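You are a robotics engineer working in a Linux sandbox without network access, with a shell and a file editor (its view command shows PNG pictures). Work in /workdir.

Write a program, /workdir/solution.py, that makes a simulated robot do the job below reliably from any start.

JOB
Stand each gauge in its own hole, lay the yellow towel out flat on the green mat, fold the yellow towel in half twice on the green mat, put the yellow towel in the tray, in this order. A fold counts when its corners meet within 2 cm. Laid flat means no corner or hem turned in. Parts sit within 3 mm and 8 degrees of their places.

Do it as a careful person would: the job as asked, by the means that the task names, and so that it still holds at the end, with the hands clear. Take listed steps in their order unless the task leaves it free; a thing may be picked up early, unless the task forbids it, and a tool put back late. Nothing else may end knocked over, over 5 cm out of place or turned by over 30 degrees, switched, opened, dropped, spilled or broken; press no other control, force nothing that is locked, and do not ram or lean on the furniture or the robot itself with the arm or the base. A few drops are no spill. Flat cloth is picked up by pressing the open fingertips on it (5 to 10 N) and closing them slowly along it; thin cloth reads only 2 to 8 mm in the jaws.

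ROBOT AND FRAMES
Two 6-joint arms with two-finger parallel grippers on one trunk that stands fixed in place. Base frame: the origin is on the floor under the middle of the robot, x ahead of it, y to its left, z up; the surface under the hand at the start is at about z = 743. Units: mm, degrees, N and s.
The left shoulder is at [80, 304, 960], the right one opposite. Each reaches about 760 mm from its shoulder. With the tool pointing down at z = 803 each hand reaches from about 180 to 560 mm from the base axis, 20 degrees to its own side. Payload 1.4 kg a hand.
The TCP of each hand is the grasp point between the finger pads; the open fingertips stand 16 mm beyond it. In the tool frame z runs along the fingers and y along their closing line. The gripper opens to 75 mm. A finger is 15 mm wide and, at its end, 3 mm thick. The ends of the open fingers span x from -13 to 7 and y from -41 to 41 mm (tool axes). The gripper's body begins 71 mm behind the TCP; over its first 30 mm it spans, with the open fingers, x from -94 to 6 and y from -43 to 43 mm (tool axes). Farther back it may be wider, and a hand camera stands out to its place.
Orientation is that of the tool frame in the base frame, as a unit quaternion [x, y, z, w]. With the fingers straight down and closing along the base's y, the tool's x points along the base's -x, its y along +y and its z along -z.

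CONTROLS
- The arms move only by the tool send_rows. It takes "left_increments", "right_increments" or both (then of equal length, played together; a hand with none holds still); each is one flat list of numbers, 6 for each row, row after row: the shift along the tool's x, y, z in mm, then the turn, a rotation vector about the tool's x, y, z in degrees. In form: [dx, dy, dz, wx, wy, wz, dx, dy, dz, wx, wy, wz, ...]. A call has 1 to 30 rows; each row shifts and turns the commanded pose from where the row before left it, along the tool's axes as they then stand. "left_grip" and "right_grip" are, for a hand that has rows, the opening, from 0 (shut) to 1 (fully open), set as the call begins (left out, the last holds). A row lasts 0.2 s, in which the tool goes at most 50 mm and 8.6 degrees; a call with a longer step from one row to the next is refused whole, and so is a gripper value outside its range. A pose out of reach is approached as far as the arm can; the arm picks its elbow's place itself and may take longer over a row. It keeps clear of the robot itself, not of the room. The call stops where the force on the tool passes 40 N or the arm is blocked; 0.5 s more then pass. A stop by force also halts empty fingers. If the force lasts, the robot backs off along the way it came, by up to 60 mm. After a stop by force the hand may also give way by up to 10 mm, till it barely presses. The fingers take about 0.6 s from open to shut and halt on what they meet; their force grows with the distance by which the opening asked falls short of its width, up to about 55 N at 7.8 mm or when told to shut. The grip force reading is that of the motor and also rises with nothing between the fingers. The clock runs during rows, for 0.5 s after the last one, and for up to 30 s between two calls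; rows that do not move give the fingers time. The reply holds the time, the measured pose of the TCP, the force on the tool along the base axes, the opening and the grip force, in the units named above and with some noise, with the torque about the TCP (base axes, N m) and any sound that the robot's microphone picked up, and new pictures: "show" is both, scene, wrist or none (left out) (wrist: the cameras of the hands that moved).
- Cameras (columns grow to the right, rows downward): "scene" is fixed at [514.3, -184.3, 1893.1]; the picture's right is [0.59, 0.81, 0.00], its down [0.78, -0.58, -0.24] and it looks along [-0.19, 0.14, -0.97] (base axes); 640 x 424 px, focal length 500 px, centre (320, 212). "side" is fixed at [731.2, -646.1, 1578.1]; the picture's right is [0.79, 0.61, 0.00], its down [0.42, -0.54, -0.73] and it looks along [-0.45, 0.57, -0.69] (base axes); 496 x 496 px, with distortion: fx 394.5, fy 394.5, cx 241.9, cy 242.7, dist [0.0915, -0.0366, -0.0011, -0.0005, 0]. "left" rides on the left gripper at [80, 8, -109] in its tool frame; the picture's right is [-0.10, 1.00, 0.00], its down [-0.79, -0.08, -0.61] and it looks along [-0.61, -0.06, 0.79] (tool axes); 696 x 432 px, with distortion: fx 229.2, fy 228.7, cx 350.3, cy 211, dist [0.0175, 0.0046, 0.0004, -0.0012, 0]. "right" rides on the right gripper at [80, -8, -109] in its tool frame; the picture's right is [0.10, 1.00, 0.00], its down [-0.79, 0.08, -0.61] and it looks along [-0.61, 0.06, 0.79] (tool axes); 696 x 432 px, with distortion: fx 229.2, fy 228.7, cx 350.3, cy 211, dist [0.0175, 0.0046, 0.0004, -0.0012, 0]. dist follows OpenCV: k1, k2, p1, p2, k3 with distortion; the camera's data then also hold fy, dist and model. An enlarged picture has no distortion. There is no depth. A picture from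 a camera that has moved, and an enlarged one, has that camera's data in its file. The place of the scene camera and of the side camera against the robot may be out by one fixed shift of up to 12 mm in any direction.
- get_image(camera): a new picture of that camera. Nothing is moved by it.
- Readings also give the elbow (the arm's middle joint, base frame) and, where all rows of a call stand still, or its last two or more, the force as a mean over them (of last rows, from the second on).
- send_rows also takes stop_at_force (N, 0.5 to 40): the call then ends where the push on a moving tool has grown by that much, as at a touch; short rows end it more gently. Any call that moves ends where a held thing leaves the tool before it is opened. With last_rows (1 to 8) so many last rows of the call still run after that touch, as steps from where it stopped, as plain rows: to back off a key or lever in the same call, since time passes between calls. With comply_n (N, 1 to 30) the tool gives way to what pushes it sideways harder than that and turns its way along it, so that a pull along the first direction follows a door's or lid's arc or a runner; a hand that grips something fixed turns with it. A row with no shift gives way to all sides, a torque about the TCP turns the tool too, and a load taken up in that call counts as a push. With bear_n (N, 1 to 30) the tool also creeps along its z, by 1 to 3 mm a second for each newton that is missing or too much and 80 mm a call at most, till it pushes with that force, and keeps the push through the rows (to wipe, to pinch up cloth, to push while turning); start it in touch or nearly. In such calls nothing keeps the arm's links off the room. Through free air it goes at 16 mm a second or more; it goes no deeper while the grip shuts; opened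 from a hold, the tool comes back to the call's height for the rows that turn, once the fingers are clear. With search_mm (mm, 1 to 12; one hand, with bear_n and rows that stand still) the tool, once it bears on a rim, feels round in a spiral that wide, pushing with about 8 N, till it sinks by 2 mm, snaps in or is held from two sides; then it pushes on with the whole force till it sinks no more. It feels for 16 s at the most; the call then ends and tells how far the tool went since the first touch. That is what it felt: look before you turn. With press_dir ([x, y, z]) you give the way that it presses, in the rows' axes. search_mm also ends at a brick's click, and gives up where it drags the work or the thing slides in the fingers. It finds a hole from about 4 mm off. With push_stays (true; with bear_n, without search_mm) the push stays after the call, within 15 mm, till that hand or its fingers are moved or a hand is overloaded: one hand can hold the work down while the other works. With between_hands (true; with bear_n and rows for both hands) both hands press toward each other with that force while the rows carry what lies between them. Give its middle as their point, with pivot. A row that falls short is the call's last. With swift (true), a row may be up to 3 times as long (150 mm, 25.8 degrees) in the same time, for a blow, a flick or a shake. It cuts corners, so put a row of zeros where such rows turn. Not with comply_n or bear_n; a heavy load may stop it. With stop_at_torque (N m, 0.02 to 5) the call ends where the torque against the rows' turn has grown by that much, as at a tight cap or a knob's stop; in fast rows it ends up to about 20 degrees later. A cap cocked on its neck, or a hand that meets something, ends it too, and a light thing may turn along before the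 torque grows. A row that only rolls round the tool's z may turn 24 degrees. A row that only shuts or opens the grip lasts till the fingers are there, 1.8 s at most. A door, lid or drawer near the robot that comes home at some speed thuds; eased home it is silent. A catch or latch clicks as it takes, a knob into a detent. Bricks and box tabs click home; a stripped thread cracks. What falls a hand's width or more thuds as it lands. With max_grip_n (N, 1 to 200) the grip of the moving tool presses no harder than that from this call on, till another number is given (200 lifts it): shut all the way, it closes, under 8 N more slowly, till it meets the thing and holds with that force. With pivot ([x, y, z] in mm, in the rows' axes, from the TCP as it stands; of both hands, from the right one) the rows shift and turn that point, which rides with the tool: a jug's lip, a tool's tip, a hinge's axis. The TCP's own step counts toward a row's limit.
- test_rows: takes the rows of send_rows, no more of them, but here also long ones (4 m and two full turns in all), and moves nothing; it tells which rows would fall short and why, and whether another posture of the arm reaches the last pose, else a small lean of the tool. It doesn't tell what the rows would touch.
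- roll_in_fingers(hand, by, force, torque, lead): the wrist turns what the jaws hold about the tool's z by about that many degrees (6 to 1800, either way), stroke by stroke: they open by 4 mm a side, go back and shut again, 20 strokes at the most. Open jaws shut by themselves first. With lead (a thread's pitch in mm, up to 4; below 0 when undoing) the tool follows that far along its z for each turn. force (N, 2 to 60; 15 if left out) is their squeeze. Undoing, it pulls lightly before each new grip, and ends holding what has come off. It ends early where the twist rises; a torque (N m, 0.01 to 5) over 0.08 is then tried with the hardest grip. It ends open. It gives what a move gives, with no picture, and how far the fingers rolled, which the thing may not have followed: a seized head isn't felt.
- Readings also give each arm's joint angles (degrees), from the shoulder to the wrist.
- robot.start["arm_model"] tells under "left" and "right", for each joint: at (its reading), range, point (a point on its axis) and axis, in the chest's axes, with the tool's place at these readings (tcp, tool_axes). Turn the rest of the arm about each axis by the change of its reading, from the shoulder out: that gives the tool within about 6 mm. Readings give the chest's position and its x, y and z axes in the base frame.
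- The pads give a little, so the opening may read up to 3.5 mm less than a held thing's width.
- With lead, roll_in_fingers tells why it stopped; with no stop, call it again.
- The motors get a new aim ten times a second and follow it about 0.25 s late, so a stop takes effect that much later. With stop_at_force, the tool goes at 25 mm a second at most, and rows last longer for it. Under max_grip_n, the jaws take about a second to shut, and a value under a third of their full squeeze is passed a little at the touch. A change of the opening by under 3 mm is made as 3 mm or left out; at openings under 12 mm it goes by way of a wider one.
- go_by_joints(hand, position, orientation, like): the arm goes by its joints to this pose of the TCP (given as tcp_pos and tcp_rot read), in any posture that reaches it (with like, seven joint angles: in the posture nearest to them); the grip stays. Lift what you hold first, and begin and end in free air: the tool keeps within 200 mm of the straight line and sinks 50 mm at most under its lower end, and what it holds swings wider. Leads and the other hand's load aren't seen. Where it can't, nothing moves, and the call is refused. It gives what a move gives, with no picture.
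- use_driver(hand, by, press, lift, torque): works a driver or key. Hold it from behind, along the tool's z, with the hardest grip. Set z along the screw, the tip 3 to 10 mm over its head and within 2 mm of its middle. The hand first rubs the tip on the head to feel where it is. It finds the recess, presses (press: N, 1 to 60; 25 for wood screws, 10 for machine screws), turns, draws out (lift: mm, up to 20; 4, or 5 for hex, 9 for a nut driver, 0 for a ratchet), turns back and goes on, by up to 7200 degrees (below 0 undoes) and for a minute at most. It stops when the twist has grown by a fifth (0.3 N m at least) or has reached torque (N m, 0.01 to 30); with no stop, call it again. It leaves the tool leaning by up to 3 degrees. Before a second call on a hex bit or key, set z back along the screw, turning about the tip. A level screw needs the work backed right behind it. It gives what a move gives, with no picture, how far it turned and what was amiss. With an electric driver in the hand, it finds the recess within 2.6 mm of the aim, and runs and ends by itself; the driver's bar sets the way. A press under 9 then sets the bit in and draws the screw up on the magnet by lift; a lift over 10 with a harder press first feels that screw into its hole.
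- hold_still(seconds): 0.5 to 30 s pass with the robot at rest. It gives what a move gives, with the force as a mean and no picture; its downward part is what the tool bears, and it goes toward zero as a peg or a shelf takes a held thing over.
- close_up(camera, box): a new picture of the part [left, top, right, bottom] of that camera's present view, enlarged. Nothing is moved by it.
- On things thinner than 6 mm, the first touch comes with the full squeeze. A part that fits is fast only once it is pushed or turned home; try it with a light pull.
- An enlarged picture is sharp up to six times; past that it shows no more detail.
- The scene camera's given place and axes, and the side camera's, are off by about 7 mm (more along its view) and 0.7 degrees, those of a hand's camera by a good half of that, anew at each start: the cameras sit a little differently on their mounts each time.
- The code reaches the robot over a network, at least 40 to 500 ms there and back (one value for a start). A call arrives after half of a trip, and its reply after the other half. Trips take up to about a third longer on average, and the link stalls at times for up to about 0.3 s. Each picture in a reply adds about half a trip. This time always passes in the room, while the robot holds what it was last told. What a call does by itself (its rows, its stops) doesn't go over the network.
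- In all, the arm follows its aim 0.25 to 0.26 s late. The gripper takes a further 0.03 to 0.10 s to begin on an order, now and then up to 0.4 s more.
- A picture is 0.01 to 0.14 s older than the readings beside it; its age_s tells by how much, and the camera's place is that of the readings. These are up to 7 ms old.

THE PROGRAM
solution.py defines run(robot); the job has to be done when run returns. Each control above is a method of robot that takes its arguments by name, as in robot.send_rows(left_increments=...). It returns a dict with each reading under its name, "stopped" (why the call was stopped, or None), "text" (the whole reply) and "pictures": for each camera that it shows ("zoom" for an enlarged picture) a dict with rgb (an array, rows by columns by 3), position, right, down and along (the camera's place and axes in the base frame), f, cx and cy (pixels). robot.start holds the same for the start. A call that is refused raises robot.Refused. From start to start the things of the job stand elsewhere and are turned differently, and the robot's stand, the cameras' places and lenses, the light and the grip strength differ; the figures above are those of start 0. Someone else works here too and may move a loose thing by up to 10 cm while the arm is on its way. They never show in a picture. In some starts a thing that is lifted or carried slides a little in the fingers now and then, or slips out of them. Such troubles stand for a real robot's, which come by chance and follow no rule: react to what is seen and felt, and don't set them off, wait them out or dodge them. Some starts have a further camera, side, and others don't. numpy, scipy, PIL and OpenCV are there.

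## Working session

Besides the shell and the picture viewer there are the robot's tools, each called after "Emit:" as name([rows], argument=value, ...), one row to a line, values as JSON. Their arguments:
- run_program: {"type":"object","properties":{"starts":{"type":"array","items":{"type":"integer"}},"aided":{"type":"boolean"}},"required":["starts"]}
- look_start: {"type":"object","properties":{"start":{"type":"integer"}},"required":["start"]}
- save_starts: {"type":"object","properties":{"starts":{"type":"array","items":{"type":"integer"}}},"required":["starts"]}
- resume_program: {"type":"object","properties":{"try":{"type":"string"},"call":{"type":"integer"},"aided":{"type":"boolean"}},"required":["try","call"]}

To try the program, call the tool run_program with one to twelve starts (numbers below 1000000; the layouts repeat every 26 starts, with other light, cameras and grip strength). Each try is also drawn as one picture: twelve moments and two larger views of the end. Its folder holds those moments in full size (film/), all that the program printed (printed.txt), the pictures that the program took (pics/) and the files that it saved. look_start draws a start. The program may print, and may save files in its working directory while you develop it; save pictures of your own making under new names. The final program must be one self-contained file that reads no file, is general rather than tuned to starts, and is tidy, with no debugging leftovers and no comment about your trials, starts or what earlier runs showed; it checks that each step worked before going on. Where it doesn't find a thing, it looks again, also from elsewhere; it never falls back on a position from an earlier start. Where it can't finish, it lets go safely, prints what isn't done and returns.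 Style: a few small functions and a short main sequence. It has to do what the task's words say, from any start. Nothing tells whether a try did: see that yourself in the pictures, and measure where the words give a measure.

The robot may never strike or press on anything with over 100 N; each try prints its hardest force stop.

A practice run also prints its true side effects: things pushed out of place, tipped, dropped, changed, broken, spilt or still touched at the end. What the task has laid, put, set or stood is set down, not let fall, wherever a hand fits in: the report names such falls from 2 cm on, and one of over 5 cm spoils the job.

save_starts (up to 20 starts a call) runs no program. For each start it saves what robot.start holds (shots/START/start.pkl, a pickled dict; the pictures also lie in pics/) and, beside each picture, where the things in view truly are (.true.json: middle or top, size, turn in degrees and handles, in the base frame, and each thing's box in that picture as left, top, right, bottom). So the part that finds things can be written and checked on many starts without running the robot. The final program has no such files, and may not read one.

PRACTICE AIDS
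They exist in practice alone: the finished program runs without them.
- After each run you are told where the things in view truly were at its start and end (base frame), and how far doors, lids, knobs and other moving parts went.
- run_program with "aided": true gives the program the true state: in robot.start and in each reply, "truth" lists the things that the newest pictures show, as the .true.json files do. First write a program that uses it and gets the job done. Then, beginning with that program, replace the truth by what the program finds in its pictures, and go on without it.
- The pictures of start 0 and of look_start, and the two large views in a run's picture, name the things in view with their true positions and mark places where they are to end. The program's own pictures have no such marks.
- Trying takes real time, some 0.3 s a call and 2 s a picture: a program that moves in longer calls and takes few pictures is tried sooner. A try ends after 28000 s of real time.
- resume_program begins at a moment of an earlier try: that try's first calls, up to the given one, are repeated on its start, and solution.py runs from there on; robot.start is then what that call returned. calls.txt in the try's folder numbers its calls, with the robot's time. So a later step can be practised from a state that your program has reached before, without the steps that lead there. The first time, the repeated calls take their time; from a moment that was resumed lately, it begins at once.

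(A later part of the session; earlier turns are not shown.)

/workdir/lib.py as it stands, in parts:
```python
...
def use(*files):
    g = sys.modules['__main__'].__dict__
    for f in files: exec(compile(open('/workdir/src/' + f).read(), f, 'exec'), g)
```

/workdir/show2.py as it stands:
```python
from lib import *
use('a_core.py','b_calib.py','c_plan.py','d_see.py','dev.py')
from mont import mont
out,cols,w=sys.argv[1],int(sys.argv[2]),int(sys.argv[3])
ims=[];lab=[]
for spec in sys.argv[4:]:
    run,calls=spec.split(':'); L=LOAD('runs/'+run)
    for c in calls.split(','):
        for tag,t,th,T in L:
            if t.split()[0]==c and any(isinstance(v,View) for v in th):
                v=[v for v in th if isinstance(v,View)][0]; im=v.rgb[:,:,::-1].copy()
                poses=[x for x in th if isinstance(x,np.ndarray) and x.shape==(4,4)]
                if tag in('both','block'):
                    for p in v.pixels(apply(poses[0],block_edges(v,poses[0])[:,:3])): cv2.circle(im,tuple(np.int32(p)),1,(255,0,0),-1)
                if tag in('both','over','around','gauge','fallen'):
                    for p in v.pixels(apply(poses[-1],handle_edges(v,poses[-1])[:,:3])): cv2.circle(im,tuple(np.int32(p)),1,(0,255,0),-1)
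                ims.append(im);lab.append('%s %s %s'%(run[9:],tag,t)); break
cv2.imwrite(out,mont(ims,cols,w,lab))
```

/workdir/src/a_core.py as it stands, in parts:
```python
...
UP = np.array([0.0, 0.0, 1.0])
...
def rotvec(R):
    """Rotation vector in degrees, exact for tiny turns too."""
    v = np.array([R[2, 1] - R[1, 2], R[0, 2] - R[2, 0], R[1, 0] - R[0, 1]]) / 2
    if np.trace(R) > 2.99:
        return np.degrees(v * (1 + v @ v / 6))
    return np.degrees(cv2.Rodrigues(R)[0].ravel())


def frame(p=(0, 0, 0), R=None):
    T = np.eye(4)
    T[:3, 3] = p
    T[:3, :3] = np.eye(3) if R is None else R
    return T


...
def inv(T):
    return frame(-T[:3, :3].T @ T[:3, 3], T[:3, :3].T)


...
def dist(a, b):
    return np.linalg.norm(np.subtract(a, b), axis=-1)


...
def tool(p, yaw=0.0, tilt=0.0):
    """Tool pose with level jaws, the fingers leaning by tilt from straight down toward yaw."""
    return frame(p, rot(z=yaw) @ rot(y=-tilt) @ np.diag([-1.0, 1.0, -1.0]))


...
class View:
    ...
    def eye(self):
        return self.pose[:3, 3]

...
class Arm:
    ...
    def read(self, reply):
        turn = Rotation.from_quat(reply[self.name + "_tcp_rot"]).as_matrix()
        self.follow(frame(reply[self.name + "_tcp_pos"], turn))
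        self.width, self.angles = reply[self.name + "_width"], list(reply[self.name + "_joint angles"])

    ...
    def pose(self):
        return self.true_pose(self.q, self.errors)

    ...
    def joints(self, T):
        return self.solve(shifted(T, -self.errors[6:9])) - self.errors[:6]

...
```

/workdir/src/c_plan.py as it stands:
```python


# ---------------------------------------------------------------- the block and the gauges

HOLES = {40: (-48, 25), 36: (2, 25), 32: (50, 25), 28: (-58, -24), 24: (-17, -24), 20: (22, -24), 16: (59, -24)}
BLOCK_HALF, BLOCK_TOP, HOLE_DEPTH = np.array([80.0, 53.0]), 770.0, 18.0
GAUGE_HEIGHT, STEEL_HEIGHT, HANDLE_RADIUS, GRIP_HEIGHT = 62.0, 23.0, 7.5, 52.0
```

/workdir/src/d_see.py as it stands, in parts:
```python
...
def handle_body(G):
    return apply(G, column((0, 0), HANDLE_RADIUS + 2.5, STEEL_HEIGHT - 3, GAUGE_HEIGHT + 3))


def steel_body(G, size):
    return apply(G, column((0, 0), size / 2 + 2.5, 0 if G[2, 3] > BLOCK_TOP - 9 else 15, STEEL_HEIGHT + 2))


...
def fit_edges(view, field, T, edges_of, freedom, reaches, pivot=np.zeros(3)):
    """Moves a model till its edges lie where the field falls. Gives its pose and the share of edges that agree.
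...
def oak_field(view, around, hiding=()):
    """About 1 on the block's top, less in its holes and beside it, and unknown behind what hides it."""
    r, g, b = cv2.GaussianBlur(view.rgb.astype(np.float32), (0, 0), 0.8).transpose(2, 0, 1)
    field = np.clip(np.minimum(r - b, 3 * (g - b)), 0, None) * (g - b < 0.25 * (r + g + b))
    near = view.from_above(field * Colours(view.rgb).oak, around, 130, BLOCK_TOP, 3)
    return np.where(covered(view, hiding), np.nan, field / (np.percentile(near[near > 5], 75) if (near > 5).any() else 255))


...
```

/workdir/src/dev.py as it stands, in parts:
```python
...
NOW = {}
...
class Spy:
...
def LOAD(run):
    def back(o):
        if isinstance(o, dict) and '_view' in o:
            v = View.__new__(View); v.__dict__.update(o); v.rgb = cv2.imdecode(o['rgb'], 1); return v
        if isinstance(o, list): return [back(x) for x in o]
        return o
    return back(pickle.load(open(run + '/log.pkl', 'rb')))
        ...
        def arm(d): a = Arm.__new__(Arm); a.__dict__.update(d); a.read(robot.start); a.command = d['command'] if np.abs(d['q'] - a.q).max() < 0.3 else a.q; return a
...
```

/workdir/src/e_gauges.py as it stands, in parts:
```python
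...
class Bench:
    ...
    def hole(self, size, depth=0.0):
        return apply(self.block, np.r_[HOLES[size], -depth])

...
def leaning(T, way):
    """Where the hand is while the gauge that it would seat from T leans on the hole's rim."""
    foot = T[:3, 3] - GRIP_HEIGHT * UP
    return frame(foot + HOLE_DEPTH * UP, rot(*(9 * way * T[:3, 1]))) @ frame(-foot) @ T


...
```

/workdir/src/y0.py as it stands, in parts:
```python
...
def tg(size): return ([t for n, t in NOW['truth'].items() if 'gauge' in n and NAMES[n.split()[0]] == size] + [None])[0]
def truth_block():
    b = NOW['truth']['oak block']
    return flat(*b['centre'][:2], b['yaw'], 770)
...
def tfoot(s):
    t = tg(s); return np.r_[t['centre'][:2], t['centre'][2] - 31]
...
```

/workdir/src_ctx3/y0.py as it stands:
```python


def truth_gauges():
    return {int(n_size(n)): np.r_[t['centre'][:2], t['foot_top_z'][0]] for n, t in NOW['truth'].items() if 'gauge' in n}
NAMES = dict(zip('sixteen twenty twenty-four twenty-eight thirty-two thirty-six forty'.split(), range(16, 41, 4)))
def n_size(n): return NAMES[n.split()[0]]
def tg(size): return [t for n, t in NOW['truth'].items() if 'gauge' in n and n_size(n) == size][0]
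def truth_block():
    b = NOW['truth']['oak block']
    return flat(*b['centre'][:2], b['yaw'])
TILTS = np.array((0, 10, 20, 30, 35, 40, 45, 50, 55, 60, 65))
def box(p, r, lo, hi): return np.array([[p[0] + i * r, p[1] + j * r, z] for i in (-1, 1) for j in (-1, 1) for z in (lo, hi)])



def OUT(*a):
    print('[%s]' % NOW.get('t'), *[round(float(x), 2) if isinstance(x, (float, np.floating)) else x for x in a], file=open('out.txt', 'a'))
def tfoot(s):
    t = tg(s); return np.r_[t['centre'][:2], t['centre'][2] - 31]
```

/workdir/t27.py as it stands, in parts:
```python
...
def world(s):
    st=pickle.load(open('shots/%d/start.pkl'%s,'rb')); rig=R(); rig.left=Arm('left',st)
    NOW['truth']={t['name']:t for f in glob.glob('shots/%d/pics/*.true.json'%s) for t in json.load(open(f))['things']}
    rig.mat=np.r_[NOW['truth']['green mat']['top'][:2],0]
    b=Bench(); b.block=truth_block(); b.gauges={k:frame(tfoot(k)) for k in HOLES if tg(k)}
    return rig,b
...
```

```bash
cd /workdir; F='^\[[0-9]* [0-9]*s\] (gauge|righting|block)'; grep -vE "$F" runs/023_start7/out.txt | sed -n '1,42p' | cut -c1-230; echo; grep -vE "$F" runs/023_start20/out.txt | cut -c1-200;  grep -E "^ *(4[0-5]) " runs/023_start20/calls.txt | cut -c1-200
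```

```text
[30 33s] SURVEY [16, 20, 24, 28, 32, 36, 40] loose [40, 16, 28, 32, 20, 24, 36] askew []
[30 33s] worth 8.79 9.21 tilt 45.0 1
[30 33s] GAUGE 16
[33 43s] over 0.89 err [ 1.6  0.7 -0. ] tilt 0 0.87
[35 46s]  around 0.66 err [ 1.5  1.4 -0.3] tilt 0 off [-0.7  1.8 -0.5]
[36 47s]  width 13.9
[39 53s]   both 1.0 0.61 foot [-0.7  0.9 51.4] lean [ 0.1 -0.5] true [-2.7  1.9 52. ] tilt 1 moved [-0.4 -0.3  0.5]
[41 56s]   both 1.0 0.59 foot [-14.8   0.3  18. ] lean [11.3 -0.2] true [-17.    1.1  19.6] tilt 12 moved [-0.5 -0.3  0.4]
[43 58s]   both 1.0 0.58 foot [-14.7  -0.2   3.4] lean [12.1 -0.2] true [-16.6   0.    4.7] tilt 13 moved [-0.8 -0.3  0.4]
[45 60s]   both 0.99 0.62 foot [-15.2  -0.3  -0.9] lean [12.3 -0.3] true [-19.7   0.6   1.7] tilt 12 moved [ 1.2 -0.1  0. ]
[48 63s]   both 0.91 0.72 foot [-16.2  -0.3  -0.1] lean [14.3 -0.3] true [-21.7   0.8   2. ] tilt 13 moved [ 2.  -0.1  0.5]
[50 65s]   both 1.0 0.62 foot [-24.    0.2  -0.3] lean [13.4 -0.1] true [-26.3   0.5   1.9] tilt 14 moved [-0.7 -0.3  0.4]
[52 68s] TROUBLE stopped in row 4 (left hand): the force on the tool passed its limit at 40 N (the readings are from after the stop); the commanded pose is now the measured one 13.9 {'name': 'sixteen millimetre gauge', 'centre': [
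[58 81s] aside [-1.2  0.8 -1.1] {'name': 'sixteen millimetre gauge', 'centre': [421.0, 204.0, 775.0], 'size': [16.0, 16.0, 62.0], 'yaw': -20.0, 'tilt': 13, 'foot_top_z': [742.0, 807.0]}
[80 105s] fallen (np.float64(0.8333333333333334), np.float64(0.8349514563106796)) [453.  197.1 749.5] [ 1.  -0.2  0. ] 30.66 [([452.0, 199.0, 751.0], 91, -103.0)]
[80 105s] SURVEY [16, 20, 24, 28, 32, 36, 40] loose [40, 28, 32, 20, 36, 24, 16] askew [16]
[83 108s] over 0.84 err [ 1.2 -0.7 -1.6] tilt 91 0.28
[85 112s]  around 0.77 err [-0.6 -2.9 -2.2] tilt 91 off [-1.4  0.   0.2]
[86 113s]  width 13.9
[93 133s] aside [ 13.2 -12.   33.7] {'name': 'sixteen millimetre gauge', 'centre': [455.0, 186.0, 790.0], 'size': [16.0, 16.0, 62.0], 'yaw': 75.0, 'tilt': 94, 'foot_top_z': [779.0, 801.0]}
[115 159s] fallen (np.float64(0.9306930693069307), np.float64(0.93)) [463.8 215.7 754.3] [-0.8  0.5 -0. ] 31.12 [([466.0, 216.0, 751.0], 91, -123.0)]
[115 159s] SURVEY [16, 20, 24, 28, 32, 36, 40] loose [40, 28, 32, 20, 36, 24, 16] askew [16]
[118 165s] over 0.84 err [-0.2  2.5  3.3] tilt 91 0.9
[120 168s]  around 0.69 err [-2.1  2.  -0.2] tilt 91 off [ 3.3 -1.6 -8.4]
[123 171s]  around 0.66 err [-3.7 -0.7 -0.2] tilt 91 off [ 2.5 -1.2 -8.1]
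[126 174s]  around 0.67 err [-3.7 -0.8 -0. ] tilt 91 off [ 2.8 -1.1 -8.1]
[129 177s]  around 0.67 err [-3.3 -0.6  0.3] tilt 91 off [ 2.8 -1.2 -8.2]
[130 179s]  width 22.3
[130 179s] TROUBLE the fingers missed gauge 16 22.3 {'name': 'sixteen millimetre gauge', 'centre': [469.0, 213.0, 751.0], 'size': [16.0, 16.0, 62.0], 'yaw': -124.0, 'tilt': 91, 'foot_top_z': [739.0, 762.0]}
[154 203s] fallen (np.float64(0.9306930693069307), np.float64(0.9108910891089109)) [467.4 213.1 754.1] [-0.8  0.5 -0. ] 31.19 [([469.0, 213.0, 751.0], 91, -124.0)]
[154 203s] SURVEY [16, 20, 24, 28, 32, 36, 40] loose [40, 28, 32, 20, 36, 24, 16] askew [16]
[157 209s] over 0.84 err [0.1 2.8 3. ] tilt 91 0.87
[159 212s]  around 0.7 err [-2.3  1.6 -0.5] tilt 91 off [ 4.  -2.4 -8.3]
[162 215s]  around 0.45 err [-2.3  1.6 -0.5] tilt 91 off [ 4.5 -0.8 -8.3]
[165 218s]  around 0.75 err [-2.   1.4  0.2] tilt 91 off [ 3.8 -2.1 -7.8]
[168 222s]  around 0.61 err [-2.2  0.9  0.4] tilt 91 off [ 4.1 -2.2 -8. ]
[169 223s]  width 21.8
[169 223s] TROUBLE the fingers missed gauge 16 21.8 {'name': 'sixteen millimetre gauge', 'centre': [473.0, 211.0, 751.0], 'size': [16.0, 16.0, 62.0], 'yaw': -123.0, 'tilt': 91, 'foot_top_z': [739.0, 762.0]}
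[193 247s] fallen (np.float64(0.9405940594059405), np.float64(0.92)) [470.3 211.1 754.5] [-0.8  0.5 -0. ] 31.02 [([473.0, 211.0, 751.0], 91, -123.0)]
[193 247s] SURVEY [16, 20, 24, 28, 32, 36, 40] loose [40, 28, 32, 20, 36, 24, 16] askew [16]
[196 253s] over 0.82 err [-0.   3.1  3.4] tilt 91 0.86
[198 256s]  around 0.63 err [-1.8  2.5  0.3] tilt 91 off [ 3.  -1.8 -8.4]

[30 35s] SURVEY [16, 20, 24, 28, 32, 36, 40] loose [32, 20, 36, 16, 40, 28, 24] askew []
[30 35s] worth -31.66 -31.66 tilt 61.0 -1
[30 35s] GAUGE 16
[33 46s] over 1.0 err [-3.2  4.  -0. ] tilt 0 0.9
[35 49s]  around 0.93 err [-3.2  3.6 -2.5] tilt 0 off [-1.7 -2.5 -4.1]
[37 51s]  around 0.91 err [-3.6  2.6 -2.8] tilt 0 off [-1.1  0.1  0.1]
[38 52s]  width 13.8
[41 59s]   both 0.0 0.77 foot [-37.8 -15.7  -1.6] lean [7.  0.8] true [ -4.1  -3.6 106.2] tilt 7 moved [-2.1  0.9  1. ]
[41 59s] TROUBLE the block is no longer where it was seen 13.8 {'name': 'sixteen millimetre gauge', 'centre': [775.0, 324.0, 907.0], 'size': [16.0, 16.0, 62.0], 'yaw': 177.0, 'tilt': 7, 'foot_top_z': 
40 59.4 s send_rows
41 59.5 s close_up
42 60.0 s get_image
43 61.2 s go_by_joints
44 63.1 s send_rows
45 69.0 s send_rows
```

```bash
cd /workdir; cat > t30.py <<'E'
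from lib import *
use('a_core.py','b_calib.py','c_plan.py','d_see.py','e_gauges.py','dev.py','y0.py')
for s in (7,3,2,11,0,20,4,14):
    d=pickle.load(open('state/%d.pkl'%s,'rb'))
    for a in d['arms']: print(s,a['name'][0],a['errors'][:9])
st=pickle.load(open('shots/20/start.pkl','rb')); print(st['arm_model']['left']['range'])
import itertools
rows=[]
for run in glob.glob('runs/023_*'):
    for name,path,q,usual,off,cmd,r in pickle.load(open(run+'/moves.pkl','rb')):
        if path[-1][2]<48: rows.append(np.r_[path[-1][2],cmd[2],q[2]-path[-1][2],off,int(run.split('start')[1])])
rows=np.array(rows); print(rows[np.argsort(rows[:,0])][::2])
E
python3 t30.py
```

```text
7 l [-0.1  0.3  0.2  2.1  1.3 -1.6  9.9 -3.7 -0.5]
7 r [ 0.1  0.2 -0.  -1.9 -1.4  1.4 -7.5  3.8  2. ]
3 l [  0.1   0.   -0.   -2.4   0.5  -3.3 -10.4  -3.5   0. ]
3 r [-0.3  0.  -0.  -0.5  0.4  2.7 -0.7  1.7  0. ]
2 l [-0.   0.   0.1  1.3  1.2 -1.9  4.2 -4.2 -1. ]
2 r [-0.2 -0.2  0.2  3.8  0.8 -0.2 16.6 -1.5 -4.2]
11 l [  0.2  -0.   -0.1  -4.3   0.8   0.1 -18.4  -2.2   1.2]
11 r [ -0.3   0.1   0.   -4.8   0.4  -4.7 -17.4  -3.    3. ]
0 l [ 0.7  0.  -0.  -1.3 -2.2  2.  -5.   3.   0.1]
0 r [-0.6  0.1  0.  -0.4  1.7 -1.4 -1.2 -1.7 -1. ]
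20 l [  0.1   0.1   0.1  -6.4   0.2  -1.6 -27.   -2.5   2.9]
20 r [-0.5  0.   0.1  0.4  1.5 -2.8  4.  -3.3 -0.7]
4 l [-0.   0.2  0.2  4.4  1.  -3.4 19.7 -4.3 -3.2]
4 r [ 0.1 -0.  -0.  -0.9 -1.8 -0.6 -4.4  2.9 -0.5]
14 l [-0.2 -0.1  0.1 -1.2  0.7  4.4 -3.4  2.7 -1.2]
14 r [ 0.4  0.  -0.2 -2.  -3.4  1.9 -9.4  7.4  0.1]
[[-148.0, 173.0], [-88.0, 118.0], [0.0, 0.0], [2.0, 175.0], [-88.0, 88.0], [2.0, 178.0], [-118.0, 118.0]]
[[  9.2  14.5   6.1 -15.8  -1.4 -39.    7. ]
 [ 22.2  20.8  -3.1  -0.7  -0.4  -0.1   2. ]
 [ 24.9  24.1   2.4  -6.8  -5.1 -17.2   4. ]
 [ 26.1  25.2  -0.   -0.   -2.2  -4.    4. ]
 [ 28.1  26.7  -0.9   0.7   1.    2.5   2. ]
 [ 28.1  27.3   1.8   0.2  -0.5  -0.5   2. ]
 [ 28.1  27.6  -1.    7.7   2.    3.5   2. ]
 [ 28.1  27.    3.2  -1.3  -0.2  -1.2   2. ]
 [ 28.5  27.4   0.2  -0.1   0.1  -0.2   2. ]
 [ 28.5  27.2  -2.7   0.1   0.7  -1.1   2. ]
 [ 28.5  27.3   2.   -1.2   0.8   0.4   2. ]
 [ 28.6  27.5  -3.8   1.9   0.6   1.9   2. ]
 [ 28.6  27.5   0.6   0.7  -0.    0.3   2. ]
 [ 28.6  27.7  -2.   -0.3  -1.    2.6   2. ]
 [ 28.6  28.   -1.1   0.4   1.5   0.3   2. ]
 [ 28.6  27.6  -1.3  -0.5  -0.7  -0.5   2. ]
 [ 28.6  27.5  -1.    1.2   2.8   1.3   2. ]
 [ 28.9  27.7  -0.4   0.4   0.8  -0.3   2. ]
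 [ 28.9  27.7  -1.3  -0.2   0.    0.4   2. ]
 [ 29.   27.8  -1.8   1.9  -1.1   0.8   2. ]
 [ 29.3  28.2  -0.6   0.8  -1.2   0.8   4. ]
 [ 29.4  28.   -1.4   0.2  -0.7  -0.5   2. ]
 [ 29.5  30.7   0.5  -2.5   0.2   1.5   2. ]
 [ 29.5  28.3  -0.6   2.3   2.5   1.9   2. ]
 [ 29.7  30.4  -0.6   0.7   0.1   1.8   2. ]
 [ 29.8  30.5   1.   -2.2   0.6  -4.3   2. ]
 [ 29.8  30.5  -0.2   0.9  -0.2   0.6   2. ]
 [ 29.8  30.7  -1.5  -1.   -0.   -2.9   2. ]
 [ 29.8  30.9  -1.5   1.6   0.6  -2.    2. ]
 [ 29.9  30.7  -1.1   0.7  -0.8  -2.3   2. ]
 [ 29.9  28.   -1.4   7.6   0.8  10.3   2. ]
 [ 29.9  30.6   2.   -1.1  -1.8  -1.9   2. ]
 [ 29.9  30.4   0.4  -2.2   0.6  -3.1   2. ]
 [ 30.   30.9   1.   -0.   -0.5  -0.4   2. ]
 [ 30.1  30.7   1.9  -2.7  -0.5 -11.3   2. ]
 [ 30.1  28.3  -0.7  -1.8  -0.5  -3.    7. ]
 [ 30.2  31.2   1.1  -3.2  -1.6  -2.7   2. ]
 [ 32.5  31.    1.8  -0.7  -0.5  -1.3   7. ]
 [ 34.3  34.6   0.4   0.1  -0.8  -7.2   2. ]
 [ 35.3  36.5   0.7   0.   -1.2  -0.2   2. ]
 [ 36.6  35.3  -0.9   0.6   0.8  -1.1   2. ]
 [ 37.6  36.5   0.1  -0.8  -1.2  -1.8   4. ]
 [ 38.3  39.1  -0.3   1.   -1.   -0.3   4. ]
 [ 39.6  38.1  -1.3   3.5   0.5   2.    7. ]
 [ 40.   39.    0.2  -0.9  -0.5  -0.5   0. ]
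 [ 40.4  39.6  -0.3  -0.4   1.    2.7   4. ]
 [ 40.5  41.4   2.   -3.4   0.2  -1.4   4. ]
 [ 40.5  39.5   0.8  -1.2  -0.2  -0.4   4. ]
 [ 40.5  39.3  -1.1   0.6   1.5   0.6   4. ]
 [ 40.5  39.6  -0.6   0.6   1.9   0.1   4. ]
 [ 40.6  39.5  -1.4  -0.2   0.1  -1.4   0. ]
 [ 42.1  42.9   0.7   0.2   0.3  -1.3   0. ]
 [ 42.3  43.    0.    0.9   0.   -1.7   4. ]
 [ 42.3  43.1   1.3   0.7  -0.9  -0.6   4. ]
 [ 42.3  41.2   0.2   0.4  -0.1   1.9   4. ]
 [ 42.3  43.1   0.6  -0.1  -0.2  -2.4   4. ]
 [ 42.4  43.1   0.4  -1.2  -0.5  -4.4   4. ]
 [ 44.1  43.2   0.5   9.6   1.4   2.7   4. ]
 [ 44.1  43.2  -0.3   4.9   0.6   1.3   4. ]
 [ 44.6  43.2  -0.2  -0.2   0.7   0.    2. ]
 [ 45.4  44.3   0.7  -0.7   0.6  -2.7   3. ]
 [ 45.5  46.1  -1.1  -0.2  -0.6  -0.9   2. ]
 [ 46.3  47.1   0.2   1.2   1.    2.9   0. ]
 [ 46.6  46.5  -0.4  -0.1   0.4  -2.3  11. ]
 [ 46.6  47.2  -0.4   1.2   1.6   1.6   0. ]
 [ 47.1  47.7  -0.5   0.2  -0.8  -4.6   3. ]]
```

```bash
cd /workdir; cat > t29.py <<'E'
exec(open('t27.py').read().split('if __name__')[0])
R_=[]
for s in range(26):
    rig,b=world(s); arm=rig.left
    R_.append((max(dist(b.hole(k)[:2],arm.base[:2]) for k in HOLES).round(),s))
print(sorted(R_))
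for tilt in (30,35,40,45,50,55,58,61):
    o=[]
    for way in (1,0,-1):
        for r in range(760,400,-2):
            T=frame((60+r,300,752))@tool(52*UP,0,tilt)@frame(-7*(tilt>56)*UP)
            Ts=[T]+([leaning(T,way)] if way else [])
            if min(arm.joints(X)[2] for X in Ts)>38: o.append(r); break
    print(tilt,o)
E
python3 t29.py | sed 's/np.float64//g'
```

```text
[((444.0), 10), ((449.0), 14), ((492.0), 11), ((513.0), 8), ((521.0), 13), ((537.0), 23), ((544.0), 22), ((554.0), 17), ((555.0), 0), ((561.0), 1), ((573.0), 25), ((579.0), 2), ((587.0), 6), ((590.0), 3), ((597.0), 24), ((598.0), 19), ((615.0), 5), ((623.0), 7), ((628.0), 9), ((634.0), 21), ((635.0), 12), ((635.0), 15), ((641.0), 16), ((656.0), 18), ((682.0), 4), ((716.0), 20)]
30 [550, 600, 600]
35 [572, 622, 622]
40 [594, 642, 642]
45 [614, 660, 660]
50 [636, 678, 678]
55 [654, 696, 696]
58 [672, 710, 710]
61 [682, 718, 718]
```

```bash
cd /workdir; F='^\[[0-9]* [0-9]*s\] (gauge|block)'; grep -vE "$F" runs/023_start4/out.txt | sed 's/np.float64//g' | sed -n '22,62p' | cut -c1-210; python3 show2.py v/a.png 4 400 023_start4:77,98,103,104,186,189,217,219
```

```text
[70 96s] GAUGE 24
[73 100s] over 0.96 err [10.6  7.6 -0. ] tilt 0 0.73
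[75 103s]  around 0.94 err [10.5  8.2  1.7] tilt 0 off [0.1 1.  2. ]
[76 104s]  width 12.5
[77 107s] TROUBLE stopped in row 5 (left hand): the held thing left the tool; the commanded pose is now the measured one 0.0 {'name': 'twenty-four millimetre gauge', 'centre': [572.0, 543.0, 750.0], 'size': [24
[101 128s] fallen ((0.8095238095238095), (0.7830188679245284)) [574.7 550.5 756.2] [ 0.2  0.9 -0.4] 32.64 [([572.0, 543.0, 750.0], 104, -2.0)]
[101 128s] SURVEY [16, 20, 24, 28, 32, 36, 40] loose [16, 32, 36, 20, 24] askew [24]
[101 128s] righting [(-65.5), (-17.6), (-197.1), (-167.3), (-137.7), (-67.4), (-24.4), (-19.8)]
[104 133s] over 0.38 err [12.3 17.   5.9] tilt 104 0.48
[104 133s] TROUBLE gauge 24 is no longer where it was seen 42.2 {'name': 'twenty-four millimetre gauge', 'centre': [572.0, 543.0, 750.0], 'size': [24.0, 24.0, 62.0], 'yaw': -2.0, 'tilt': 104, 'foot_top_z': [728
[127 154s] fallen ((0.7904761904761904), (0.7735849056603774)) [575.7 550.8 755.6] [ 0.2  0.9 -0.4] 32.55 [([572.0, 543.0, 750.0], 104, -2.0)]
[127 154s] SURVEY [16, 20, 24, 28, 32, 36, 40] loose [16, 32, 36, 20, 24] askew [24]
[127 154s] righting [(-67.3), (-21.1), (-198.3), (-168.5), (-139.1), (-69.2), (-24.1)]
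[130 158s] over 0.35 err [ 7.5 12.9  5.4] tilt 104 0.47
[130 158s] TROUBLE gauge 24 is no longer where it was seen 41.8 {'name': 'twenty-four millimetre gauge', 'centre': [572.0, 543.0, 750.0], 'size': [24.0, 24.0, 62.0], 'yaw': -2.0, 'tilt': 104, 'foot_top_z': [728
[153 180s] fallen ((0.8155339805825242), (0.7830188679245284)) [575.3 550.6 755.6] [ 0.2  0.9 -0.4] 32.58 [([572.0, 543.0, 750.0], 104, -2.0)]
[153 180s] SURVEY [16, 20, 24, 28, 32, 36, 40] loose [16, 36, 32, 20, 24] askew [24]
[153 180s] righting [(-66.9), (-20.7), (-197.8), (-168.0), (-138.6), (-68.8), (-24.1)]
[156 184s] over 0.32 err [ 6.6 12.5  5.5] tilt 104 0.46
[156 184s] TROUBLE gauge 24 is no longer where it was seen 42.2 {'name': 'twenty-four millimetre gauge', 'centre': [572.0, 543.0, 750.0], 'size': [24.0, 24.0, 62.0], 'yaw': -2.0, 'tilt': 104, 'foot_top_z': [728
[182 206s] fallen ((0.3269230769230769), (0.7924528301886793)) [585.7 297.1 771.3] [-0.4 -0.1  0.9] 29.75 [([572.0, 543.0, 750.0], 104, -2.0)]
[186 213s] fallen ((0.7884615384615384), (0.7757009345794392)) [569.8 548.  762.9] [ 0.2  0.9 -0.4] 31.66 [([572.0, 543.0, 750.0], 104, -2.0)]
[186 213s] SURVEY [16, 20, 24, 28, 32, 36, 40] loose [16, 32, 36, 40, 28, 20, 24] askew [40, 24]
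[186 213s] righting [(-71.3), (-70.5), (0.6), (9.9), (9.9), (9.5), (-26.1), (-0.9), (-19.5), (-22.8)]
[189 218s] over 0.73 err [-12.7   1.7  18. ] tilt 0 0.27
[189 218s] TROUBLE gauge 40 is no longer where it was seen 41.8 {'name': 'forty millimetre gauge', 'centre': [723.0, 326.0, 783.0], 'size': [40.0, 40.0, 62.0], 'yaw': 173.0, 'tilt': 0, 'foot_top_z': [752.0, 814
[216 241s] fallen ((0.780952380952381), (0.7830188679245284)) [576.  551.  754.6] [ 0.2  0.9 -0.4] 33.21 [([572.0, 543.0, 750.0], 104, -2.0)]
[216 241s] SURVEY [16, 20, 24, 28, 32, 36, 40] loose [16, 32, 36, 20, 28, 24] askew [24]
[216 241s] righting [(-19.5), (-201.6), (-170.5), (-140.0), (-68.5)]
[219 245s] over 0.57 err [21.3 25.9  4.3] tilt 104 0.48
[220 247s] TROUBLE stopped in row 3 (left hand): the force on the tool passed its limit at 40 N (the readings are from after the stop); the commanded pose is now the measured one 42.2 {'name': 'twenty-four mill
[244 268s] fallen ((0.8076923076923077), (0.7735849056603774)) [575.2 550.6 755.7] [ 0.2  0.9 -0.4] 32.51 [([572.0, 543.0, 750.0], 104, -2.0)]
[244 268s] SURVEY [16, 20, 24, 28, 32, 36, 40] loose [16, 36, 32, 20, 28, 24] askew [28, 24]
[244 268s] righting [(-85.8), (-86.6), (-32.6), (9.9), (9.9), (9.5), (-31.9), (-22.3), (-26.2), (-34.0)]
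[247 273s] over 0.12 err [-18.   -0.2  18. ] tilt 0 0.8
[247 273s] TROUBLE gauge 28 is no longer where it was seen 42.2 {'name': 'twenty-eight millimetre gauge', 'centre': [735.0, 374.0, 783.0], 'size': [28.0, 28.0, 62.0], 'yaw': -39.0, 'tilt': 0, 'foot_top_z': [752
[285 306s] fallen ((0.8113207547169812), (0.7757009345794392)) [575.7 551.2 754.9] [ 0.2  0.9 -0.4] 33.23 [([572.0, 543.0, 750.0], 104, -2.0)]
[285 306s] SURVEY [16, 20, 24, 28, 32, 36, 40] loose [16, 32, 36, 20, 40, 28, 24] askew [40, 24]
[285 306s] righting [(-69.7), (-68.9), (7.1), (9.9), (9.9), (9.5), (-25.9), (-1.0), (-19.6), (-21.9)]
[288 311s] over 0.74 err [-11.5   0.9  18. ] tilt 0 0.46
[288 311s] TROUBLE gauge 40 is no longer where it was seen 42.2 {'name': 'forty millimetre gauge', 'centre': [723.0, 326.0, 783.0], 'size': [40.0, 40.0, 62.0], 'yaw': 173.0, 'tilt': 0, 'foot_top_z': [752.0, 814
```

View /workdir/v/a.png

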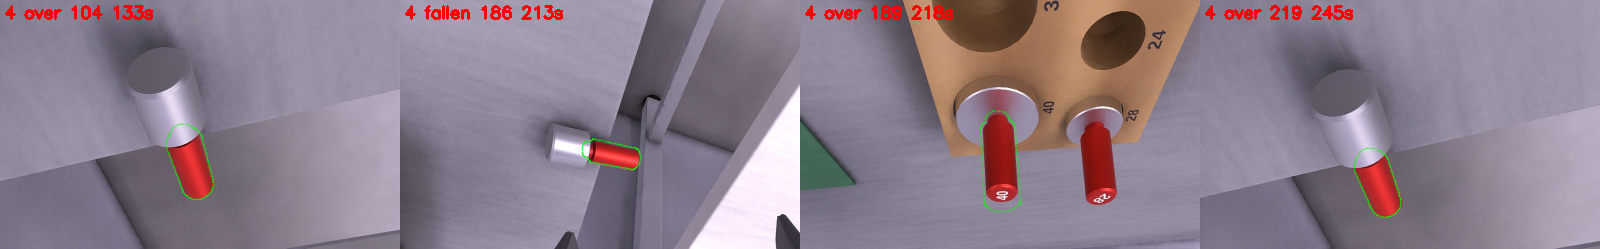

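```bash
cd /workdir; cat > t31.py <<'E'
from lib import *
use('a_core.py','b_calib.py','c_plan.py','d_see.py','e_gauges.py','dev.py','y0.py')
for s in (7,3,2,11,0,4,14):
    L=LOAD('runs/023_start%d'%s); n=0; last=None
    for tag,t,th,T in L:
        if tag in('both','block') and n<7:
            v=[x for x in th if isinstance(x,View)][0]; B=[x for x in th if isinstance(x,np.ndarray)][0]
            NOW['truth']=T
            if tag=='both' and th[0]==last: continue
            last=th[0] if tag=='both' else None
            if sum(tg(k)['centre'][2]>778 for k in HOLES if tg(k))>4: continue
            hid=[handle_body(frame(tfoot(k)+B[:3,3]-truth_block()[:3,3])) for k in HOLES if tg(k)]+[steel_body(frame(tfoot(k)+B[:3,3]-truth_block()[:3,3]),k) for k in HOLES if tg(k)]
            B2,sh=fit_edges(v,oak_field(v,B[:2,3],hid),B,block_edges,(10,10,10,3,3,3,.05),(3,1.5,1))
            if sh<0.8: continue
            n+=1
            true=truth_block()@inv(B2)@v.pose
            a=v.pose[:3,2]; pitch=np.degrees(np.arccos(-a[2]))-37.7
            print(s,tag,'tilt %.0f'%pitch,'r %.0f'%dist(v.eye[:2],(60,300)),'cam err',v.eye-true[:3,3],'rot',rotvec(v.pose[:3,:3]@true[:3,:3].T),'block err',B2[:3,3]-truth_block()[:3,3])
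E
python3 t31.py
```

```text
7 block tilt 10 r 287 cam err [ 0.3 -3.8 -0.6] rot [ 0.6 -0.   0.4] block err [ 1.   2.3 -1.5]
7 both tilt 45 r 482 cam err [ 0.7 -0.5 -0.8] rot [ 0.5 -0.3  0.8] block err [ 1.1  1.7 -0.2]
7 block tilt 10 r 287 cam err [ 0.4 -2.4 -0.6] rot [0.5 0.  0.4] block err [ 0.9  3.4 -1.5]
7 block tilt 10 r 287 cam err [ 0.2 -3.3  0.1] rot [ 0.6 -0.2  0.6] block err [2.3 3.8 0.4]
7 block tilt 10 r 287 cam err [-0.1 -3.2 -1.2] rot [ 0.6 -0.1  0.5] block err [ 1.   3.2 -1.8]
7 block tilt 10 r 287 cam err [ 0.4 -3.4 -0.1] rot [0.6 0.  0.5] block err [ 1.   3.2 -1.2]
7 block tilt 10 r 288 cam err [ 0.1 -3.7  0.6] rot [ 0.7 -0.2  0.6] block err [2.3 4.  0.7]
3 block tilt 10 r 239 cam err [ 1.4 -0.3  0.8] rot [ 0.7  0.3 -0.1] block err [-0.5  2.9 -1.4]
3 both tilt 45 r 457 cam err [-0.   1.7  1.3] rot [0.7 0.2 0.1] block err [-0.4  3.2  0.4]
3 block tilt 10 r 237 cam err [1.2 0.2 0.9] rot [0.6 0.4 0. ] block err [-1.   3.5 -1.5]
3 block tilt 10 r 236 cam err [ 1.  -0.1  1.2] rot [ 0.6  0.4 -0. ] block err [-1.2  3.  -1.4]
3 both tilt 58 r 480 cam err [ 0.4  0.7 -0.2] rot [0.7 0.  0.7] block err [-0.6  2.8  0.7]
3 block tilt 10 r 239 cam err [1.4 0.1 1.2] rot [ 0.6  0.4 -0. ] block err [-1.1  3.4 -1.7]
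3 both tilt 58 r 480 cam err [0.2 0.8 0.1] rot [ 0.6 -0.   0.7] block err [-0.6  2.7  1. ]
2 both tilt 35 r 441 cam err [-0.9  0.5  1. ] rot [ 0.5 -0.1  0.1] block err [-0.7  2.   1.3]
2 both tilt 35 r 440 cam err [-1.2  1.1  0.9] rot [ 0.5 -0.   0.2] block err [-1.1  2.8  0.7]
2 both tilt 30 r 403 cam err [-1.5  0.7  0.6] rot [ 0.4  0.  -0.1] block err [-1.6  1.7  0.5]
2 both tilt 30 r 398 cam err [-1.3  0.6  0.8] rot [0.5 0.1 0.3] block err [-1.7  2.6  1. ]
11 both tilt 33 r 359 cam err [ 3.6 -0.6  1.2] rot [ 0.5 -0.7  0.4] block err [5.  1.4 2.9]
11 both tilt 30 r 368 cam err [2.  1.1 1.2] rot [ 0.5 -0.2  0.4] block err [2.7 3.2 1.2]
11 both tilt 30 r 368 cam err [1.6 0.2 0.6] rot [ 0.3 -0.5  0.1] block err [2.9 1.3 1.4]
11 both tilt 30 r 321 cam err [ 2.8 -0.3  0.7] rot [0.2 0.  0.3] block err [2.5 1.  0.9]
0 block tilt 5 r 183 cam err [ 1.5 -2.1 -1.3] rot [0.3 0.2 0.1] block err [ 0.3  0.3 -3.1]
0 both tilt 34 r 416 cam err [ 1.5 -0.6  0.5] rot [ 0.2 -0.1  0.3] block err [1.6 0.2 0.6]
0 both tilt 30 r 402 cam err [ 1.5 -0.3  0.6] rot [ 0.2 -0.   0. ] block err [1.5 0.2 0.5]
0 both tilt 50 r 379 cam err [ 2.2 -0.5  0.2] rot [-0.1 -0.1  0.1] block err [ 2.3 -0.6  0.3]
0 both tilt 30 r 356 cam err [ 1.5 -0.3  0.3] rot [ 0.1  0.  -0.1] block err [ 1.4 -0.1  0.3]
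4 block tilt 0 r 247 cam err [ 0.8 -4.1  0.5] rot [0.8 0.2 0.1] block err [-0.6  1.5 -1.6]
4 both tilt 58 r 537 cam err [1.9 1.1 1. ] rot [ 0.6 -0.5  0.1] block err [2.6 2.1 1.7]
4 block tilt 0 r 247 cam err [ 0.9 -1.   1.9] rot [ 0.4  0.  -0.2] block err [ 0.6 -0.   1.4]
4 block tilt 0 r 246 cam err [ 0.7 -1.4  1.6] rot [ 0.4  0.1 -0.2] block err [ 0.2 -0.3  1. ]
4 block tilt -0 r 246 cam err [ 0.9 -1.5  1.4] rot [ 0.4  0.2 -0.2] block err [-0.4 -0.5 -0.1]
4 block tilt 0 r 245 cam err [ 0.3 -2.1 -0. ] rot [ 0.5  0.6 -0.3] block err [-3.3 -1.  -4. ]
4 block tilt 0 r 248 cam err [ 0.6 -0.5  2.2] rot [ 0.8  0.1 -0.2] block err [-0.2  3.5  1. ]
14 block tilt 5 r 154 cam err [4.  0.2 1.3] rot [ 0.6  0.6 -0.4] block err [-0.3  1.6 -2.8]
14 both tilt 29 r 320 cam err [2.8 1.3 0. ] rot [ 0.6  0.2 -0.3] block err [ 2.   2.6 -0.8]
14 both tilt 30 r 322 cam err [2.9 0.3 0.1] rot [0.6 0.2 0. ] block err [2.3 2.1 0.1]
14 both tilt 30 r 320 cam err [2.7 1.3 0.1] rot [ 0.5  0.2 -0.3] block err [ 2.   2.3 -0.4]
```

```bash
cd /workdir; python3 show2.py v/a.png 3 520 023_start4:73,75 023_start3:60,62,232 023_start7:118; F='^\[[0-9]* [0-9]*s\] (gauge|block)'; grep -vE "$F" runs/023_start3/out.txt | tail -6 | cut -c1-150
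```

```text
[325 498s] GAUGE 20
[328 511s] over 0.91 err [ 7.3 -8.  -3. ] tilt 0 0.73
[330 514s]  around 0.95 err [ 6.8 -8.3  1.3] tilt 0 off [-3.4  1.6 -0.2]
[332 517s]  around 0.95 err [ 7.1 -7.9  1.3] tilt 0 off [ 0.9 -0.7  0.4]
[333 519s]  width 13.8
[334 521s] TROUBLE stopped in row 3 (left hand): the held thing left the tool; the commanded pose is now the measured one 0.0 {'name': 'twenty millime
```

View /workdir/v/a.png

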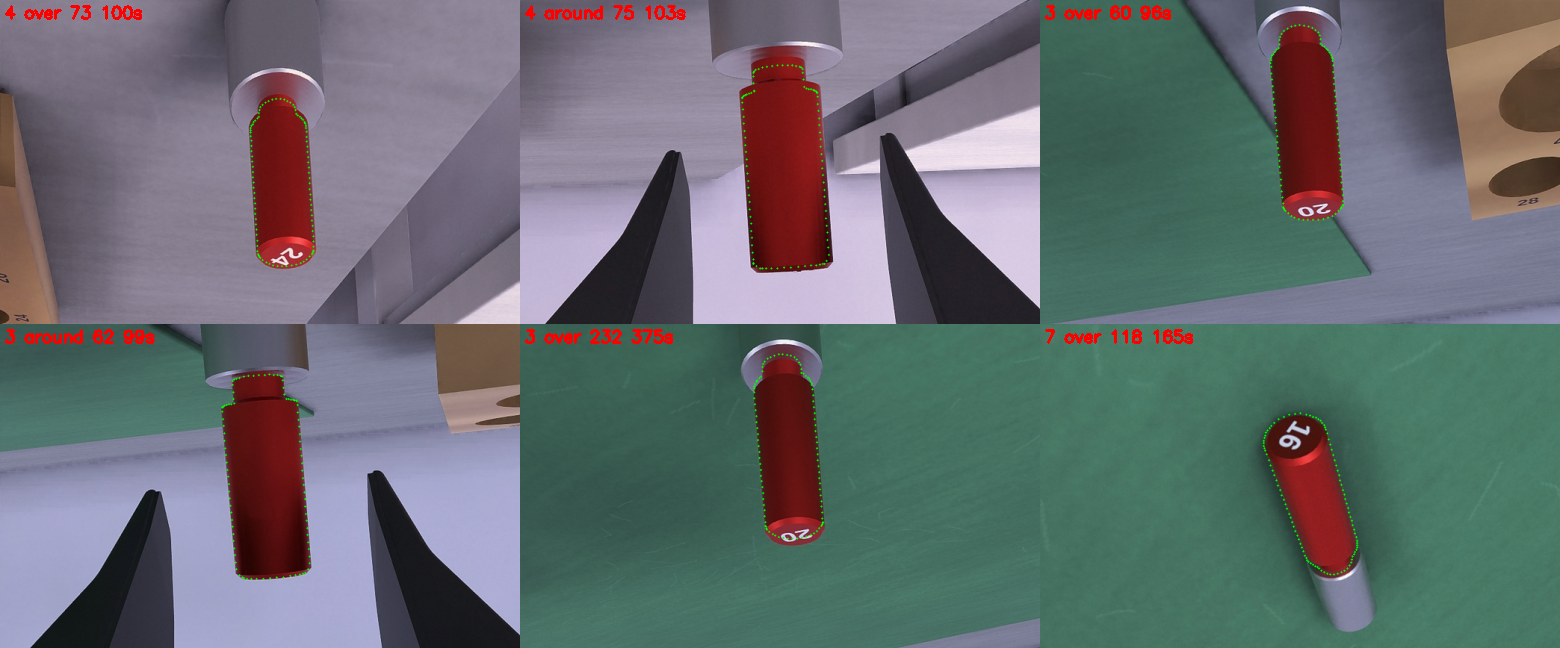

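```bash
cd /workdir; for r in runs/023_*; do grep -E "worth|RESULT" $r/out.txt | awk '/worth/{t=$7" "$8} /RESULT/{printf "%s(%s):%s/%s l%s  ", $4,t,$6,$8,$10}'; echo; done
```

```text
16(35.0 1):16.47/18.0 l1  32(30.0 1):17.68/18.0 l1  20(50.0 1):17.33/18.0 l1  36(30.0 1):17.6/18.0 l2  
32(35.0 1):18.37/18.0 l1  40(30.0 1):18.39/18.0 l1  36(30.0 1):19.12/18.0 l1  16(30.0 1):19.1/18.0 l1  28(30.0 1):15.19/18.0 l1  20(30.0 1):18.81/18.0 l1  
40(30.0 1):18.77/18.0 l1  32(30.0 1):18.34/18.0 l1  36(30.0 1):19.86/17.0 l1  28(0.0 1):16.62/18.0 l1  16(30.0 1):20.05/18.0 l2  24(30.0 1):20.25/18.0 l1  20(10.0 1):16.12/18.0 l3  
40(35.0 1):18.58/18.0 l1  28(35.0 1):18.45/18.0 l1  24(30.0 1):22.88/18.0 l1  36(30.0 1):18.46/18.0 l1  20(30.0 1):20.77/18.0 l1  32(30.0 1):18.42/18.0 l1  16(30.0 1):22.47/18.0 l1  16(30.0 1):21.04/18.0 l3  16(30.0 1):16.34/7.0 l3  16(30.0 1):22.28/18.0 l1  

16(45.0 1):20.61/18.0 l3  
28(58.0 1):17.02/18.0 l1  40(55.0 1):16.31/17.0 l2  
16(50.0 1):16.02/18.0 l3  32(45.0 1):16.2/18.0 l1  20(40.0 1):20.79/18.0 l3  36(35.0 1):19.69/17.0 l3  24(30.0 1):20.68/18.0 l3  40(30.0 1):19.79/18.0 l1  28(30.0 1):22.14/18.0 l2  
```

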